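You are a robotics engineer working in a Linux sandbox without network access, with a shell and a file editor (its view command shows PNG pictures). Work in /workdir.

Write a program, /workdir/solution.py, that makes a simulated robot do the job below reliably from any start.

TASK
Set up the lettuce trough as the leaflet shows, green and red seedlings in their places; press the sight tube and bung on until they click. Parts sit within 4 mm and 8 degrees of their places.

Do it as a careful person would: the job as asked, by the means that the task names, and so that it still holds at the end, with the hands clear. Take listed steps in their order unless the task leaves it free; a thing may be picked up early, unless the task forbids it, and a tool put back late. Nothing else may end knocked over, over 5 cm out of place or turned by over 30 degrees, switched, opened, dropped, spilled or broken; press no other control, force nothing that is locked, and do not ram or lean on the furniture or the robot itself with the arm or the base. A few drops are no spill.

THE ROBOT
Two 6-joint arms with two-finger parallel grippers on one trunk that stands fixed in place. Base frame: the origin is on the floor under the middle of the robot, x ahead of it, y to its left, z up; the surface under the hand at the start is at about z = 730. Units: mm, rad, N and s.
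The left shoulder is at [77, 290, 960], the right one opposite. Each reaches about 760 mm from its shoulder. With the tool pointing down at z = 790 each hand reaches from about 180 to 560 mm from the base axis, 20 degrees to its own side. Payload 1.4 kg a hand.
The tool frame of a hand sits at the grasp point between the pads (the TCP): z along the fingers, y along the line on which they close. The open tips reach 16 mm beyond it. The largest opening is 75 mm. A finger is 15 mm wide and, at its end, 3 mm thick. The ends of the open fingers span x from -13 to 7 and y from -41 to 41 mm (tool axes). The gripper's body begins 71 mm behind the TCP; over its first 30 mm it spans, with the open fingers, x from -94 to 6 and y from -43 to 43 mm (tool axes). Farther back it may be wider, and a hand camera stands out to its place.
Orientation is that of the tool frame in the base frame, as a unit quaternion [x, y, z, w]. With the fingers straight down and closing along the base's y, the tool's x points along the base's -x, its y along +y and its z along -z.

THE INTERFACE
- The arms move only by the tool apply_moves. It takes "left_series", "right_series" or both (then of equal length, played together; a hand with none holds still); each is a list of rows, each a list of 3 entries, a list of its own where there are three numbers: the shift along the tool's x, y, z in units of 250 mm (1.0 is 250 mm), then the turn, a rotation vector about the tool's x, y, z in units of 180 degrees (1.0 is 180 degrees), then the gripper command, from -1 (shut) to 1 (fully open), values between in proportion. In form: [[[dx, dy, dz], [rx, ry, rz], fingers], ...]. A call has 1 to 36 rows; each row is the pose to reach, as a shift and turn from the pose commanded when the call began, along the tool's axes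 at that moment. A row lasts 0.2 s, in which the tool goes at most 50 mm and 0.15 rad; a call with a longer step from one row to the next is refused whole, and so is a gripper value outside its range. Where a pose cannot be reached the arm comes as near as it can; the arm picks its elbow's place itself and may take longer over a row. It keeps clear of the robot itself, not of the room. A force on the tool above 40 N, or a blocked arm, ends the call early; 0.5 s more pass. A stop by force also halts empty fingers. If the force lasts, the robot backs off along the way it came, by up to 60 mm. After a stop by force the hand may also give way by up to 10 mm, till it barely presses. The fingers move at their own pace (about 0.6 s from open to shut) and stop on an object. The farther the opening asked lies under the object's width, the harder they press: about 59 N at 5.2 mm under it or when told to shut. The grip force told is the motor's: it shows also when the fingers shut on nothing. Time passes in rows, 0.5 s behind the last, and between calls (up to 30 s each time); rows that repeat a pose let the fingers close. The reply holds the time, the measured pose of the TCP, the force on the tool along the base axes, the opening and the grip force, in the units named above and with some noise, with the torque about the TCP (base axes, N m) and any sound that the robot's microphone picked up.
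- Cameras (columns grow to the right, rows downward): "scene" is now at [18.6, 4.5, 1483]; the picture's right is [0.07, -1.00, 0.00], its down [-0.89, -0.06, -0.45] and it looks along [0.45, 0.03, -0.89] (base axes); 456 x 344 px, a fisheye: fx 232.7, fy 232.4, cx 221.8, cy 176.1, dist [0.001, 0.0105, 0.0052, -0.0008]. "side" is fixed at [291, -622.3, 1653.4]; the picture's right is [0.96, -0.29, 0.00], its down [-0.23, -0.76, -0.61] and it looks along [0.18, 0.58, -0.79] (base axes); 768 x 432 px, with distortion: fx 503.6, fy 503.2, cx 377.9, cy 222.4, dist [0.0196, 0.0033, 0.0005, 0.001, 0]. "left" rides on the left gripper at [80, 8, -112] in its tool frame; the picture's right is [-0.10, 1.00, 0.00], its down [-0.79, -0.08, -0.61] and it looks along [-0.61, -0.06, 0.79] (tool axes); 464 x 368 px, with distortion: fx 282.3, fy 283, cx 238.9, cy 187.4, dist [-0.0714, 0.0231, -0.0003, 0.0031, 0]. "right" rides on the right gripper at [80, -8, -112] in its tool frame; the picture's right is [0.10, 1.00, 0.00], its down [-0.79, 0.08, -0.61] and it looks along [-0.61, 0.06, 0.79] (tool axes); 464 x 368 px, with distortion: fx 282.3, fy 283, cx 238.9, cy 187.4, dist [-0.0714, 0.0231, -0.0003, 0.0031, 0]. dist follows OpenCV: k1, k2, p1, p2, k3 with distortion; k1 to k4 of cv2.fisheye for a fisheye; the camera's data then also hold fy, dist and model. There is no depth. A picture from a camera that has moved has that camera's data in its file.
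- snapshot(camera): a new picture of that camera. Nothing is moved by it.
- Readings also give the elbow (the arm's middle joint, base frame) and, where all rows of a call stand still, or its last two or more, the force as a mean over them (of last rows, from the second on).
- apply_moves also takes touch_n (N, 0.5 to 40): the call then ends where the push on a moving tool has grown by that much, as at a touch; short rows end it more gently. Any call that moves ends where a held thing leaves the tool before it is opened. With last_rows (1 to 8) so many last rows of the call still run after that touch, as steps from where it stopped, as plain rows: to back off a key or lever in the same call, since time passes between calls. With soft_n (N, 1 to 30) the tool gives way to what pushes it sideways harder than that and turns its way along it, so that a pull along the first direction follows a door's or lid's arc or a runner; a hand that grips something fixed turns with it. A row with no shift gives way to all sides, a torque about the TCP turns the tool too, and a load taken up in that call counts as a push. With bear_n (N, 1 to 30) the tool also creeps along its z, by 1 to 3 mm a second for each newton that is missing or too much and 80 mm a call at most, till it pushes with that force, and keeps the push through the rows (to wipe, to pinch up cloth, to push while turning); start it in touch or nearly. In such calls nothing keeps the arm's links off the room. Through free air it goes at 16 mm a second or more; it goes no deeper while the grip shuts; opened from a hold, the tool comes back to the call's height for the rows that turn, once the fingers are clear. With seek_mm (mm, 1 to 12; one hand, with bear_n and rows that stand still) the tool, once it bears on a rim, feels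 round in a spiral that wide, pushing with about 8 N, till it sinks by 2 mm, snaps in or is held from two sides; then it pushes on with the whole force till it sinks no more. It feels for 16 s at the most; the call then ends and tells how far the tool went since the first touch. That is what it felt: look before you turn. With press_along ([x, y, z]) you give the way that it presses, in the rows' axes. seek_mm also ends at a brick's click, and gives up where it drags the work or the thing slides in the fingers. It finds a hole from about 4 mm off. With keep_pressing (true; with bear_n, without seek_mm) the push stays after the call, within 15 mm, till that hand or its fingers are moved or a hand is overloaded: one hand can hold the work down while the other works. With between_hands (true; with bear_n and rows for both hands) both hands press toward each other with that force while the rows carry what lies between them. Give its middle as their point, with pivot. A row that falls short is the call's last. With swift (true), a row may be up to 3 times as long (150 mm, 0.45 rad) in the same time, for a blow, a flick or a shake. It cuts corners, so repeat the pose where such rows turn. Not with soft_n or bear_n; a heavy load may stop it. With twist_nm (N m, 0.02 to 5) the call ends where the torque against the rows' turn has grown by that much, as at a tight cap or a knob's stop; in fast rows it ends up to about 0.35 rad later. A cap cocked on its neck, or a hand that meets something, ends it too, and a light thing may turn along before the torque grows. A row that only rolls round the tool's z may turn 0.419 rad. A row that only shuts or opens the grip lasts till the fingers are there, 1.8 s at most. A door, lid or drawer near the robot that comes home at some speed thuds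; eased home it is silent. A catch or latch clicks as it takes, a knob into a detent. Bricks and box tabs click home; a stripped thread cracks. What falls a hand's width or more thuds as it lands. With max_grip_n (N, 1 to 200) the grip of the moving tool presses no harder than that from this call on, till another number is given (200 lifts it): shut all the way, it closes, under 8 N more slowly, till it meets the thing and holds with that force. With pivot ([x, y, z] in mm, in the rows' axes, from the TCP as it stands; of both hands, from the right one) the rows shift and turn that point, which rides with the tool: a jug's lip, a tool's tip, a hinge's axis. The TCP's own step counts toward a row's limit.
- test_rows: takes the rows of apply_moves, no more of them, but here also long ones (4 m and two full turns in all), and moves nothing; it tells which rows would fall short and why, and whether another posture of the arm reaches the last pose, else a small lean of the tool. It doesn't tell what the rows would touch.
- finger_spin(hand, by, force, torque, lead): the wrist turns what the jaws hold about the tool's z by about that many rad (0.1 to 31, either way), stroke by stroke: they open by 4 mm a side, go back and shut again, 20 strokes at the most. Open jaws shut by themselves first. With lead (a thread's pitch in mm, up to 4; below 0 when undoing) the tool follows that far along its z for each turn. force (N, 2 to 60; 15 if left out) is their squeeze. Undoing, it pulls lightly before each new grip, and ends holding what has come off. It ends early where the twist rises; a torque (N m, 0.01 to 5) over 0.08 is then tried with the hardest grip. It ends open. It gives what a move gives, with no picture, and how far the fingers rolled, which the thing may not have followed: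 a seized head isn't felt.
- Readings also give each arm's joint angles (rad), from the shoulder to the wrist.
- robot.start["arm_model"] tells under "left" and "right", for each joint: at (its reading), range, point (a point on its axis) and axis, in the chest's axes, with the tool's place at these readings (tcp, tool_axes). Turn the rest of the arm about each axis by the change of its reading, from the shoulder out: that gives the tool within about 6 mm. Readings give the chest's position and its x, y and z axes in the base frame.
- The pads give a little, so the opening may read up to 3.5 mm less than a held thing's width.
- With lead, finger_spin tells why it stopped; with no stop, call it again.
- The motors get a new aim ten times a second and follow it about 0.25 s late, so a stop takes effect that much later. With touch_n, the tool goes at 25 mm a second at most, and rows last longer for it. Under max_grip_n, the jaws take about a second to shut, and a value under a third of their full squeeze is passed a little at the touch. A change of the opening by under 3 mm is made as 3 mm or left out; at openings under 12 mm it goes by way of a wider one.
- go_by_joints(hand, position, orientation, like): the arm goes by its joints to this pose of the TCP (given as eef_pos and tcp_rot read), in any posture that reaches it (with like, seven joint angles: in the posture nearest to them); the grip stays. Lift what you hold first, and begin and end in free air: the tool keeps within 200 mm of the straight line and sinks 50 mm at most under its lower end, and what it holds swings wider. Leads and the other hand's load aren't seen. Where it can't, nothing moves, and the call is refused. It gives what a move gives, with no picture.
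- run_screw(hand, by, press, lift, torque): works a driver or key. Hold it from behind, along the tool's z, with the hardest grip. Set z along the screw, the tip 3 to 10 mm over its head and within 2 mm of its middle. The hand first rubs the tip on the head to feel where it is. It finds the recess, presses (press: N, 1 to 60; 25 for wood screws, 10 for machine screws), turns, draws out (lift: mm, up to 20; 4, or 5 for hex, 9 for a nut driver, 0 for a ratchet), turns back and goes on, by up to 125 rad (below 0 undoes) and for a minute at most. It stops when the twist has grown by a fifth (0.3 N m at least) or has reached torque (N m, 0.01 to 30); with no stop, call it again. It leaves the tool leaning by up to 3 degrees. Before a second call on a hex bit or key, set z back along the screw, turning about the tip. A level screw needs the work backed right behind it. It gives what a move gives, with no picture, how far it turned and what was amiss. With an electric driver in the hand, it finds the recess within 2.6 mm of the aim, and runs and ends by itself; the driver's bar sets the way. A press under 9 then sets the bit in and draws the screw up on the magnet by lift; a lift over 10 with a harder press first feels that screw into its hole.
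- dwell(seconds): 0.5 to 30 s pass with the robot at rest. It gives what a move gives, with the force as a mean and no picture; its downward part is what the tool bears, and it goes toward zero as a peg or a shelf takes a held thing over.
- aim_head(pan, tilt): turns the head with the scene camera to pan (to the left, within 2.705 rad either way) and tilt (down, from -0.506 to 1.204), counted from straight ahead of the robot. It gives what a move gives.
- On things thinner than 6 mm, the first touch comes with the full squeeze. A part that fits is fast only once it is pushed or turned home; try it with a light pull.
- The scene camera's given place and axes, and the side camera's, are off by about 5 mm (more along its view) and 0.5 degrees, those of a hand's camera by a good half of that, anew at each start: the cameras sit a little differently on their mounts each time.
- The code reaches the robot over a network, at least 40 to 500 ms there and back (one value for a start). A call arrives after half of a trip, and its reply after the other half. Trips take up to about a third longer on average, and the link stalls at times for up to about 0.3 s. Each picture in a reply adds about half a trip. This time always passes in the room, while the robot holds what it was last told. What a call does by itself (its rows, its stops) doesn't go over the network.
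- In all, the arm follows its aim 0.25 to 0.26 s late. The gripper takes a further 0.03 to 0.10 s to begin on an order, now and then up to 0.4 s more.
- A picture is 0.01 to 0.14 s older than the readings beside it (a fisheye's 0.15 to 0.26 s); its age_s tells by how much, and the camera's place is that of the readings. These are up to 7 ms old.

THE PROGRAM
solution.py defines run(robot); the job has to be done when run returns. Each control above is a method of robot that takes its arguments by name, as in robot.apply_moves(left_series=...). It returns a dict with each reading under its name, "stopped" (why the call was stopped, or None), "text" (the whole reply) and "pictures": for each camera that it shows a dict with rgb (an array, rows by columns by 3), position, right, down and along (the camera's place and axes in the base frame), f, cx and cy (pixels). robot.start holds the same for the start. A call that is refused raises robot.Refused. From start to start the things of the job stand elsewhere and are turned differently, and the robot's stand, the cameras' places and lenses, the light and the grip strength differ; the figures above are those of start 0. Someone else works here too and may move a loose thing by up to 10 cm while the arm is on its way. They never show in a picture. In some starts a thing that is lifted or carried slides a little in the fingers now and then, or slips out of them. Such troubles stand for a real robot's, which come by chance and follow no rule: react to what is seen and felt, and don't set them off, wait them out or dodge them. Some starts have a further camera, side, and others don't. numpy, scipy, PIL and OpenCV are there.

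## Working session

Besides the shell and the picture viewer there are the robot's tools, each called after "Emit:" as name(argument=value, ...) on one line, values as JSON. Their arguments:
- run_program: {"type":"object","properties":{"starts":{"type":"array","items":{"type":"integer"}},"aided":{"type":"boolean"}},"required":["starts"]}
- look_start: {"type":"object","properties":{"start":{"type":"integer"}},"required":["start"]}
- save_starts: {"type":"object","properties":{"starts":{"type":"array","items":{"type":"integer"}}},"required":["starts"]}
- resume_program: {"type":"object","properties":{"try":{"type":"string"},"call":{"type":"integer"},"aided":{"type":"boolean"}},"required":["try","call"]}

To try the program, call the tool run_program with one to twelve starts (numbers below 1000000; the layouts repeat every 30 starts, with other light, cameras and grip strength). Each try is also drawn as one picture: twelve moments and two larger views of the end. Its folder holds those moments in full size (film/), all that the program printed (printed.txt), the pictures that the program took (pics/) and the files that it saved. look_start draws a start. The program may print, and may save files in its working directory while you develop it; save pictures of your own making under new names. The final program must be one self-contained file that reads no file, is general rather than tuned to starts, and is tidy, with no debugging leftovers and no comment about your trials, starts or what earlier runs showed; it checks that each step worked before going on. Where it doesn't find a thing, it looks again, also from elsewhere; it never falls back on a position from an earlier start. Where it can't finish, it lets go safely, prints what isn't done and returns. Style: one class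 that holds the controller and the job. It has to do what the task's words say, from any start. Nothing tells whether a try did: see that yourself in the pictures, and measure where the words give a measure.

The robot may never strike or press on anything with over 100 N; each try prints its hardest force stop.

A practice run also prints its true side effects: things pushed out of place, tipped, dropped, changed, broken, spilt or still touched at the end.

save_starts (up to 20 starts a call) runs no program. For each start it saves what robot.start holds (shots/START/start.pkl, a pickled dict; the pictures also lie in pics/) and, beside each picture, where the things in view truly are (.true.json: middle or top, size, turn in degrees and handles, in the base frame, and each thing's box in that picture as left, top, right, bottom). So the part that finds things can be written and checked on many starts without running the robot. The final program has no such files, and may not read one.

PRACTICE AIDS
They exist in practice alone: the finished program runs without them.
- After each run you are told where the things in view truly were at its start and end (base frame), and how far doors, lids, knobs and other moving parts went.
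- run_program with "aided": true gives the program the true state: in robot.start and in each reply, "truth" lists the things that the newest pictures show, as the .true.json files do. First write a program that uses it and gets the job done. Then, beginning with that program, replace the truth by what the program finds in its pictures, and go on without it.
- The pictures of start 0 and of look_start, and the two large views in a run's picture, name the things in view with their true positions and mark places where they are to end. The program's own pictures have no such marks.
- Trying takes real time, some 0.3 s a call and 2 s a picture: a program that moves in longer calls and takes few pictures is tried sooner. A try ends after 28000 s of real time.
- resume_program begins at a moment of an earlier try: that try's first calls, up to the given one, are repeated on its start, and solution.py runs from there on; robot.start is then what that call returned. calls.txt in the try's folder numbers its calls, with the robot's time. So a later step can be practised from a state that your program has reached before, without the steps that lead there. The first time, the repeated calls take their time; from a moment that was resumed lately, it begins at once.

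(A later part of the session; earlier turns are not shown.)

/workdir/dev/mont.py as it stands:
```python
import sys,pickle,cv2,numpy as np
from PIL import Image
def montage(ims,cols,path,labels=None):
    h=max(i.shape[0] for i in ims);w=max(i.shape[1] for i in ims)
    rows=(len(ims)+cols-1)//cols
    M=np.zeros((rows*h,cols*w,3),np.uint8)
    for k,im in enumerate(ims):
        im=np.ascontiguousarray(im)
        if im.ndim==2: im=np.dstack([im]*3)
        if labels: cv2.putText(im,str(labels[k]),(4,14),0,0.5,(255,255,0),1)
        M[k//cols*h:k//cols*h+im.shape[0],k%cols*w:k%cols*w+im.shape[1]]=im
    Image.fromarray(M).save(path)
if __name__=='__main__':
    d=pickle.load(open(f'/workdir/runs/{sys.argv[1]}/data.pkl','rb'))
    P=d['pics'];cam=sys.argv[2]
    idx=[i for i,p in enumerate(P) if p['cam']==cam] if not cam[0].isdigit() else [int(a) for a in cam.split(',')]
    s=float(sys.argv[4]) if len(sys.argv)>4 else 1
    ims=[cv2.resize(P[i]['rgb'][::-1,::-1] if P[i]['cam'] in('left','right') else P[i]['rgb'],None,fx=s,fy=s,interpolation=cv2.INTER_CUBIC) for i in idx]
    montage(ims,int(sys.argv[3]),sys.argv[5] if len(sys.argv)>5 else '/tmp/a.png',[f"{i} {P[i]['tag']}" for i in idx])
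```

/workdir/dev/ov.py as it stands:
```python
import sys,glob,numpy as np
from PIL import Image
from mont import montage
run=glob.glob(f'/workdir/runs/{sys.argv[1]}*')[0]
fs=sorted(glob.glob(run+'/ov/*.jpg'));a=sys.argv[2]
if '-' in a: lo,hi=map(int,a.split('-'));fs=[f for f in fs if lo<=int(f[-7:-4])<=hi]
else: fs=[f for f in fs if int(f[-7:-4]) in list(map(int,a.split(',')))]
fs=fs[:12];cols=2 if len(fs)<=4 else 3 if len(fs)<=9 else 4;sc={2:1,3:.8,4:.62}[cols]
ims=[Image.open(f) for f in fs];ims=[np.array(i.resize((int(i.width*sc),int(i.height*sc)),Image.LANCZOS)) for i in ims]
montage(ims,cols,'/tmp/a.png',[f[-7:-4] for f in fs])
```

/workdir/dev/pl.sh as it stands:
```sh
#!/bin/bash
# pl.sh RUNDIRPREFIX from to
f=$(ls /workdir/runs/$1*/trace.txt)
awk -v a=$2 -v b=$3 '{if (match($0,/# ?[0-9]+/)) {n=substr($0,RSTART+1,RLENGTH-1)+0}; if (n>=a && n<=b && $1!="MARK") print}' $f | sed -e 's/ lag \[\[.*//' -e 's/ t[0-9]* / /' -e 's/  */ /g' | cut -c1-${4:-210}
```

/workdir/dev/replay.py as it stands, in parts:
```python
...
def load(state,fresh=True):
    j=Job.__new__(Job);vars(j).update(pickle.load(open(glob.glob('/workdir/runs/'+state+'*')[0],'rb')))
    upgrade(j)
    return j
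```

```bash
cd /workdir/dev; ./pl.sh 050_start33 82 180 | grep -E "misfit|TEXT|rubbed|travel" | cut -c1-120 | head -40;  ./pl.sh 050_start33 88 97 | cut -c1-170; echo;  ./pl.sh 050_start28 82 153 | grep -E "misfit|TEXT|rubbed|travel|fingers" | cut -c1-120 | tail -32;./pl.sh 050_start28 140 153 | cut -c1-170;
```

```text
#84 travel left [260. 450. 972.4] off [66.1 5.7 28.1] w 69.7
#85 travel right [ 260. -450. 972.4] off [-1.9 1.9 -0.1] w 74.8
#88 travel left [502. 33.8 863. ] off [-120.3 429.8 160.5] w 69.7
#90 misfit lid [-148.4 425.1 205.8] lean 46.4 yaw 0.3
#93 misfit lid [-147.6 425.4 206.2] lean 46.3 yaw 0.3
#96 misfit lid [-146. 426.9 205.3] lean 46.3 yaw 0.4
#99 misfit lid [-144.7 427.5 204.7] lean 46.4 yaw 0.4
#102 misfit lid [-143.6 428.4 204.8] lean 46.3 yaw 0.4
#105 misfit lid [-142.1 431.1 204. ] lean 46.3 yaw 0.2
#108 misfit lid [-142.3 434. 203.3] lean 46.6 yaw 0.4
#111 misfit lid [-141.9 434.6 202.4] lean 46.6 yaw 0.2
#114 misfit lid [-140.9 437.8 202.4] lean 46.7 yaw -0.1
#117 misfit lid [-140. 439.7 201.2] lean 46.8 yaw -0.1
#120 misfit lid [-139.1 443.1 201.2] lean 46.8 yaw -0.4
#123 misfit lid [-138.2 445.8 201. ] lean 46.7 yaw -0.4
#126 misfit lid [-136.8 449. 200.9] lean 46.9 yaw -0.5
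#129 misfit lid [-134.7 451.5 200.4] lean 46.8 yaw -0.6
#132 travel left [502.5 33.9 863. ] off [-107.6 452. 156.1] w 69.7
#134 misfit lid [-130.5 452.9 200.2] lean 46.3 yaw -0.1
#137 misfit lid [-130.1 452.8 200.2] lean 46.2 yaw -0.1
#140 misfit lid [-125.4 453.3 200.3] lean 45.7 yaw 0.8
#143 misfit lid [-125.2 453.4 200.1] lean 45.7 yaw 0.8
#146 misfit lid [-124. 453.4 200.1] lean 45.6 yaw 1.1
#149 misfit lid [-120.7 453.9 199.7] lean 45.3 yaw 1.8
#152 misfit lid [-119.5 454.1 199.7] lean 45.1 yaw 1.9
#155 misfit lid [-116.8 454.2 199.7] lean 44.8 yaw 2.2
#158 misfit lid [-114.9 454.7 199.3] lean 44.7 yaw 2.6
#161 misfit lid [-114.4 454.7 199.3] lean 44.6 yaw 2.6
#164 misfit lid [-111.2 455.2 198.7] lean 44.4 yaw 3.2
#167 misfit lid [-110.7 455.5 198.5] lean 44.4 yaw 3.3
#170 misfit lid [-109.5 455.7 198. ] lean 44.3 yaw 3.5
#173 misfit lid [-107.3 456.3 197.4] lean 44.2 yaw 3.9
#176 travel left [676.7 33.7 789.8] off [-330.6 453.7 193.6] w 70.0
 # 178 TEXT ['heard: thud, thud', 'stopped in row 3 (left hand): the held thing left the tool; the commanded pose is now
#88 travel left [502. 33.8 863. ] off [-120.3 429.8 160.5] w 69.7
#89 look right jump [-0.2 1.5 0.5] 0.8 mat41:0.30 tube4:0.00 fing47:1.00 fing67:0.99 | lid true [-138. 423. 278.] tilt 47 err [ 6.1 7.3 -1.5] lean 45.5
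#90 look left jump [-2.5 -2.6 3.4] 1.5 lid172:0.76 cup4:0.50 | lid true [-138. 423. 278.] tilt 47 err [1.5 2.2 0.7] lean 46.4
#90 misfit lid [-148.4 425.1 205.8] lean 46.4 yaw 0.3
#91 settle left off [-125. 425.7 166.4] ang 46.4
#92 look right jump [-0.4 0.1 -0. ] 0.0 mat41:0.27 tube4:0.00 fing47:1.00 fing67:0.99 | lid true [-137. 423. 278.] tilt 47 err [0.7 2.8 0. ] lean 46.4
#93 look left jump [ 0.6 -0.3 0.9] 0.1 lid172:0.76 cup4:0.50 | lid true [-137. 423. 278.] tilt 46 err [1.4 2.5 1.1] lean 46.3
#93 misfit lid [-147.6 425.4 206.2] lean 46.3 yaw 0.3
#94 settle left off [-123.2 427.5 166.4] ang 46.2
#95 look right jump [-0.5 0.2 -0.1] 0.1 mat42:0.26 tube4:0.00 fing48:1.00 fing67:0.99 | lid true [-135. 424. 277.] tilt 47 err [0.5 3.5 1. ] lean 46.2
#96 look left jump [ 0.6 -0.2 0.1] 0.1 lid172:0.75 | lid true [-135. 424. 277.] tilt 46 err [1. 3. 1.2] lean 46.3
#96 misfit lid [-146. 426.9 205.3] lean 46.3 yaw 0.4
#97 settle left off [-121.9 427.6 165.3] ang 46.5

#83 travel left [494.8 36.7 870.8] off [ 1.1 -1.1 -0.6] w 69.3
#85 misfit lid [12.8 -3.5 34.6] lean 3.7 yaw 1.3
#88 misfit lid [ 3.6 -0. 33.5] lean 0.4 yaw -0.5
#91 misfit lid [ 5.6 -1.2 42.9] lean 1.3 yaw 0.1
#94 misfit lid [ 4. -0.4 34.6] lean 0.3 yaw -0.0
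#97 misfit lid [ 3. -0.6 35.5] lean 0.4 yaw -0.2
#100 misfit lid [ 15.1 -12. 17.4] lean 4.9 yaw 0.5
#101 rubbed
#103 misfit lid [ 6. -5.8 21.3] lean 2.5 yaw 0.4
#106 misfit lid [ 1.5 -1.3 33.2] lean 0.1 yaw -0.3
#109 misfit lid [ 13.6 -14. 17.4] lean 4.7 yaw 0.5
#110 rubbed
#112 misfit lid [ 7.8 -7.6 21.5] lean 2.4 yaw 0.6
#115 misfit lid [ 1.4 0.7 32.2] lean 0.2 yaw -0.2
#118 misfit lid [ 16.3 -12.1 17.1] lean 4.8 yaw 0.6
#119 rubbed
#121 misfit lid [ 7.2 -5.8 21.6] lean 2.3 yaw 0.5
#124 misfit lid [ 1.9 -2. 35.3] lean 0.3 yaw -0.1
#126 travel left [484.1 36.1 874.6] off [-0.7 -0. -3.8] w 69.3
#128 misfit lid [ 0.5 0.7 35.2] lean 0.5 yaw 0.2
#131 misfit lid [ 14.8 -14.6 18.3] lean 4.8 yaw -0.1
#132 rubbed
#134 misfit lid [ 6.5 -5.9 21.4] lean 2.4 yaw 0.8
#137 misfit lid [ 0.5 -1.3 34.6] lean 0.2 yaw -0.1
#140 misfit lid [ 14.9 -12.5 17.4] lean 4.8 yaw 0.0
#141 rubbed
#143 misfit lid [ 8. -5.9 21.2] lean 2.7 yaw 0.6
#146 misfit lid [ 1.2 -0.6 34.3] lean 0.0 yaw 0.0
#149 misfit lid [ 1. -1.4 1.9] lean 0.3 yaw 0.0
#150 fingers (75.0, 200) w 75.0 f 0.0
#153 misfit lid [ 0.4 -0.6 0.9] lean 0.2 yaw 0.0
#140 look left jump [ 1.3 -0.1 -0.3] 0.1 lid209:0.94 | lid true [ 5. -10. 93.] tilt 5 err [ 8.8 -1.5 2.3] lean 4.8
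#140 misfit lid [ 14.9 -12.5 17.4] lean 4.8 yaw 0.0
#141 rubbed
#142 look right jump [ 0.2 -0. 0. ] 0.1 floa4:0.25 lid20:0.97 fing55:0.98 fing67:1.00 | lid true [-2. -3. 97.] tilt 3 err [ 8.1 -2.2 2.3] lean 2.7
#143 look left jump [ 1.5 -0.1 0. ] 0.1 lid208:0.99 | lid true [-2. -3. 97.] tilt 3 err [ 9.6 -2.3 2.2] lean 2.7
#143 misfit lid [ 8. -5.9 21.2] lean 2.7 yaw 0.6
#144 settle left off [ 0.6 -1. 0.8] ang 0.2
#145 look right jump [ 0.3 0. -0. ] 0.1 floa6:0.17 lid16:0.93 fing55:0.98 fing67:1.00 | lid true [ -8. 2. 110.] tilt 1 err [ 8.2 -2.4 2.4] lean 0.1
#146 look left jump [ 1. -0.1 0. ] 0.1 lid208:0.98 | lid true [ -8. 2. 110.] tilt 1 err [ 9.2 -2.6 2.3] lean 0.0
#146 misfit lid [ 1.2 -0.6 34.3] lean 0.0 yaw 0.0
#147 slide left off [ 0.3 -0.9 2.5] F [-1.5, 0.0, -0.8] w 69.3
#148 look right jump [0.3 0.1 0. ] 0.1 lid21:0.98 fing55:1.00 fing67:1.00 | lid true [-8. 1. 78.] tilt 0 err [ 8.2 -1.9 2.1] lean 0.3
#149 look left jump [ 0.9 -0.2 -0.1] 0.1 floa6:0.67 lid201:0.99 | lid true [-8. 1. 78.] tilt 0 err [ 9. -2.3 1.9] lean 0.3
#149 misfit lid [ 1. -1.4 1.9] lean 0.3 yaw 0.0
#150 fingers (75.0, 200) w 75.0 f 0.0
#151 slide left off [-1.5 1.9 -3.5] F [0.7, 0.8, -0.3] w 75.0
#152 look right jump [ 0.2 0.3 -0.1] 0.1 fing55:1.00 fing67:1.00 | lid true [-8. 1. 77.] tilt 0 err [ 8.4 -1.1 1.7] lean 0.1
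#153 look left jump [ 0.1 -0.1 -0.5] 0.4 floa7:0.71 tube5:0.40 fing66:0.94 fing62:1.00 | lid true [-8. 1. 77.] tilt 0 err [ 8.5 -1.5 1.9] lean 0.2
#153 misfit lid [ 0.4 -0.6 0.9] lean 0.2 yaw 0.0
#153 ==== END 1 OK
#153 ==== STEP 2 cup None [ 44. -48. -23.]
#153 INJECT move cup [-11.2 -0.8 0. ] 1.0
#153 PLAN cup [463.4 271.3 737.5] yaw 8 tilt 29 room 15 real 601
```

```bash
cd /workdir/dev; python3 - <<'E'
import pickle
L=pickle.load(open('/workdir/runs/050_start33/log.pkl','rb'))['log']
for i in (83,87,90):
    n,kw,r=L[i];print(n,len(kw.get('left_series',[])),r['stopped'],r['left_joint angles'],r['left_wrist_force'],r['left_eef_pos']);print([l[:200] for l in r['text'].split('\n') if not l.startswith(('left','right','chest','head','truth'))])
print(pickle.load(open('/workdir/runs/050_start33/log.pkl','rb'))['start']['arm_model']['left']['range'])
E
ls ../runs/050_start33/film | head -20
```

```text
apply_moves 32 None [-0.471, 0.148, 0.0, 1.538, 1.393, 1.587, -0.499] [-0.2, -1.6, -2.8] [303.8, 450.9, 1010.4]
['time: 258.5']
apply_moves 28 None [-0.428, 0.333, 0.0, 1.206, 1.491, 1.585, -0.459] [-3.4, -1.1, -3.2] [358.0, 459.4, 1034.1]
['time: 269.9']
apply_moves 23 None [-0.428, 0.337, 0.0, 1.203, 1.508, 1.585, -0.456] [-2.8, -1.4, -4.1] [354.3, 458.0, 1034.3]
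['time: 272.9']
[[-2.58309, 3.01942], [-1.53589, 2.05949], [0.0, 0.0], [0.03491, 3.05433], [-1.53589, 1.53589], [0.03491, 3.10669], [-2.05949, 2.05949]]
00_0s.png
01_28s.png
02_50s.png
03_89s.png
04_123s.png
05_176s.png
06_212s.png
07_266s.png
08_330s.png
09_405s.png
10_424s.png
11_437s.png
```

View /workdir/runs/050_start33/film.png

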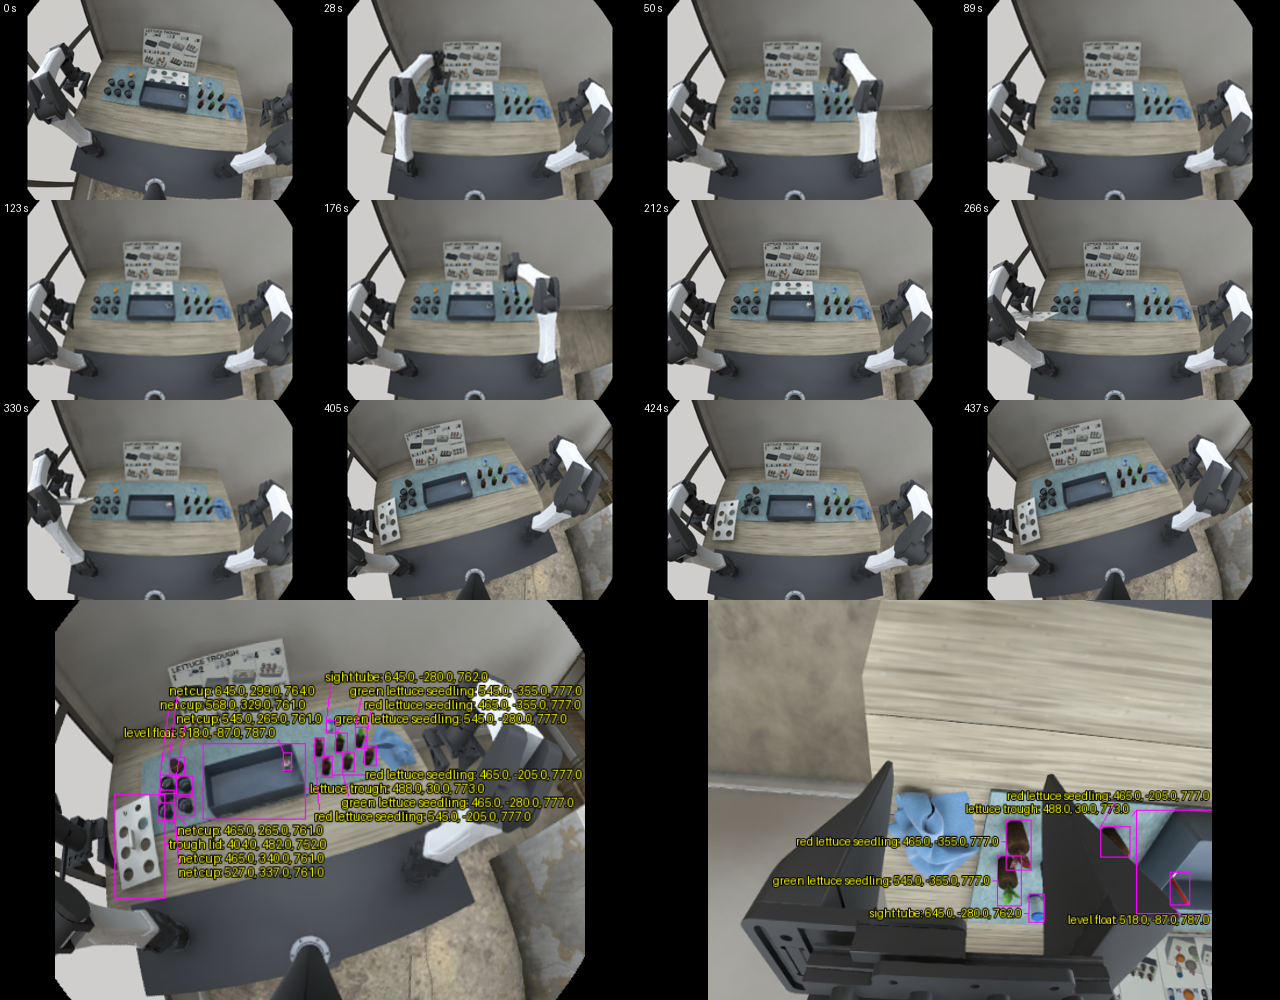

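```bash
cd /workdir/dev; ./pl.sh 050_start33 6 47 | grep -v "#6 adopt \(seed\|cup\)" | grep -E "look|sweep|adopt" | cut -c1-150 | head -40
```

```text
#6 look scene jump [ 28.7 -0.1 1493.4] 155.1 
#6 adopt mat [590.8 34.6 731. ] lean 0 head -0 True ev 204 0.79 votes 0.00 0.00 
#6 adopt trough [506.7 33.9 731. ] lean 0 head -0 True ev 112 0.90 votes 0.00 0.00 
#6 adopt lid [683.8 34.3 731.1] lean 0 head -0 True ev 104 1.00 votes 0.00 0.00 TRUE tilt 0 err [21.8 4.3 -7.4]
#6 adopt bung [671.3 306.1 729.9] lean 0 head -0 True ev 9 1.00 votes 0.00 0.00 
#6 adopt tube [ 663. -275. 729.9] lean 0 head -0 False
#6 adopt tube [ 661. -277. 729.9] lean 0 head -0 False
#8 look left jump [ 26.3 8.7 -14.4] 3.5 trou103:0.69 mat16:0.75 fing60:0.90 fing65:0.75 
#10 look left jump [-0.4 -1. -3.2] 0.4 fing65:0.88 fing65:0.97 trou55:0.71 
#13 look right jump [ 19.6 -11.2 -15.2] 1.7 seed13:0.15 trou97:0.59 cup4:0.75 seed4:0.00 fing57:1.00 fing61:0.92 
#15 look right jump [1.1 0.8 0.3] 0.4 trou82:0.77 mat47:0.62 fing63:0.98 fing67:0.93 
#17 look right jump [0.8 2.4 0.7] 0.2 mat40:0.50 fing63:0.98 fing67:1.00 
#17 sweep float 93 0.7s 0.46(687,-213 h0 p0) 0.33(661,-213 h0 p0) 0.18(619,-119 h0 p0) 0.17(629,-83 h0 p0) 0.16(721,-121 h0 p0)
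#19 look right jump [ 0. 0.7 -1.2] 0.4 mat44:0.45 fing63:1.00 fing67:0.91 
#19 sweep float 1 0.0s 0.04(690,-216 h0 p0)
#22 look left jump [ 1.6 -2.5 -1. ] 0.4 fing65:1.00 fing65:0.95 trou35:0.77 
#22 sweep float 94 0.7s 0.27(719,35 h0 p0) 0.25(639,179 h0 p0) 0.24(683,177 h0 p0) 0.22(735,117 h0 p0) 0.19(739,115 h0 p0)
#25 look right jump [ 0.1 0.7 -0.6] 0.3 mat61:0.43 fing56:1.00 fing57:1.00 trou43:0.76 
#25 sweep float 127 1.8s 0.27(673,-101 h0 p0) 0.25(407,-295 h0 p0) 0.23(581,-261 h0 p0) 0.20(619,-119 h0 p0) 0.19(715,-73 h0 p0)
#28 look left jump [ 1. 0.5 -2.1] 0.2 fing45:1.00 fing58:0.93 trou43:0.70 
#28 sweep float 127 2.7s 0.26(667,495 h0 p0) 0.23(727,123 h0 p0) 0.21(409,293 h0 p0) 0.20(349,455 h0 p0) 0.20(679,85 h0 p0)
#31 look right jump [1.5 0.7 1.2] 0.5 mat40:0.32 fing49:0.98 fing67:0.93 
#31 sweep float 110 2.3s 0.29(665,-459 h0 p0) 0.24(405,-271 h0 p0) 0.22(339,-351 h0 p0) 0.18(661,-459 h0 p0) 0.17(605,-219 h0 p0)
#34 look left jump [ 4.1 -2.6 1.1] 0.7 fing65:1.00 fing48:1.00 
#34 sweep float 110 1.9s 0.43(621,179 h0 p0) 0.22(407,303 h0 p0) 0.22(461,253 h0 p0) 0.21(781,239 h0 p0) 0.17(345,351 h0 p0)
#37 look right jump [-0.7 0.1 -0.7] 0.4 mat55:0.64 fing63:0.97 fing67:1.00 trou144:0.78 
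#37 sweep float 138 2.9s 0.27(655,-379 h0 p0) 0.23(711,7 h0 p0) 0.22(501,-267 h0 p0) 0.21(709,-115 h0 p0) 0.20(661,-115 h0 p0)
#40 look left jump [-0.4 -4.8 -1.4] 0.9 bung9:0.00 fing65:0.78 fing65:0.80 
#40 sweep float 137 2.4s 0.67(669,-215 h0 p0) 0.60(671,-219 h0 p0) 0.55(661,-209 h0 p0) 0.30(633,-181 h0 p0) 0.30(699,-247 h0 p0)
#43 look right jump [-0.4 0.2 -0.1] 0.1 trou28:0.68 mat44:0.57 fing63:0.98 fing67:0.99 
#43 sweep float 3 0.1s 0.42(667,-213 h0 p0) 0.33(665,-212 h0 p0) 0.29(674,-215 h0 p0)
#43 adopt float [ 666.2 -212.4 728. ] lean 0 head -0 True ev 38 0.85 votes 0.00 0.00 TRUE tilt 0 err [ 21.2 -7.4 -11. ]
#45 look right jump [ 0.3 -0.6 0.6] 0.4 mat42:0.55 floa18:0.72 fing63:0.97 fing67:1.00 
#45 sweep tube 93 1.2s 0.77(665,-287 h0 p0) 0.58(661,-287 h0 p0) 0.22(601,-445 h0 p0) 0.22(581,-429 h0 p0) 0.17(559,-483 h0 p0)
#47 look right jump [ 0.5 1.8 -0.1] 0.3 mat63:0.48 floa36:0.75 fing63:1.00 fing67:0.94 
#47 sweep tube 2 0.0s 0.56(665,-289 h0 p0) 0.44(665,-289 h0 p0)
#47 adopt tube [ 665.3 -288.3 728.1] lean 0 head -0 True ev 21 0.90 votes 0.00 0.00 TRUE tilt 0 err [ 20.3 -8.3 -11.4]
```

```bash
cd /workdir/dev; python3 ov.py 050_start33 15,17,19,43
```

```text
(no output)
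```

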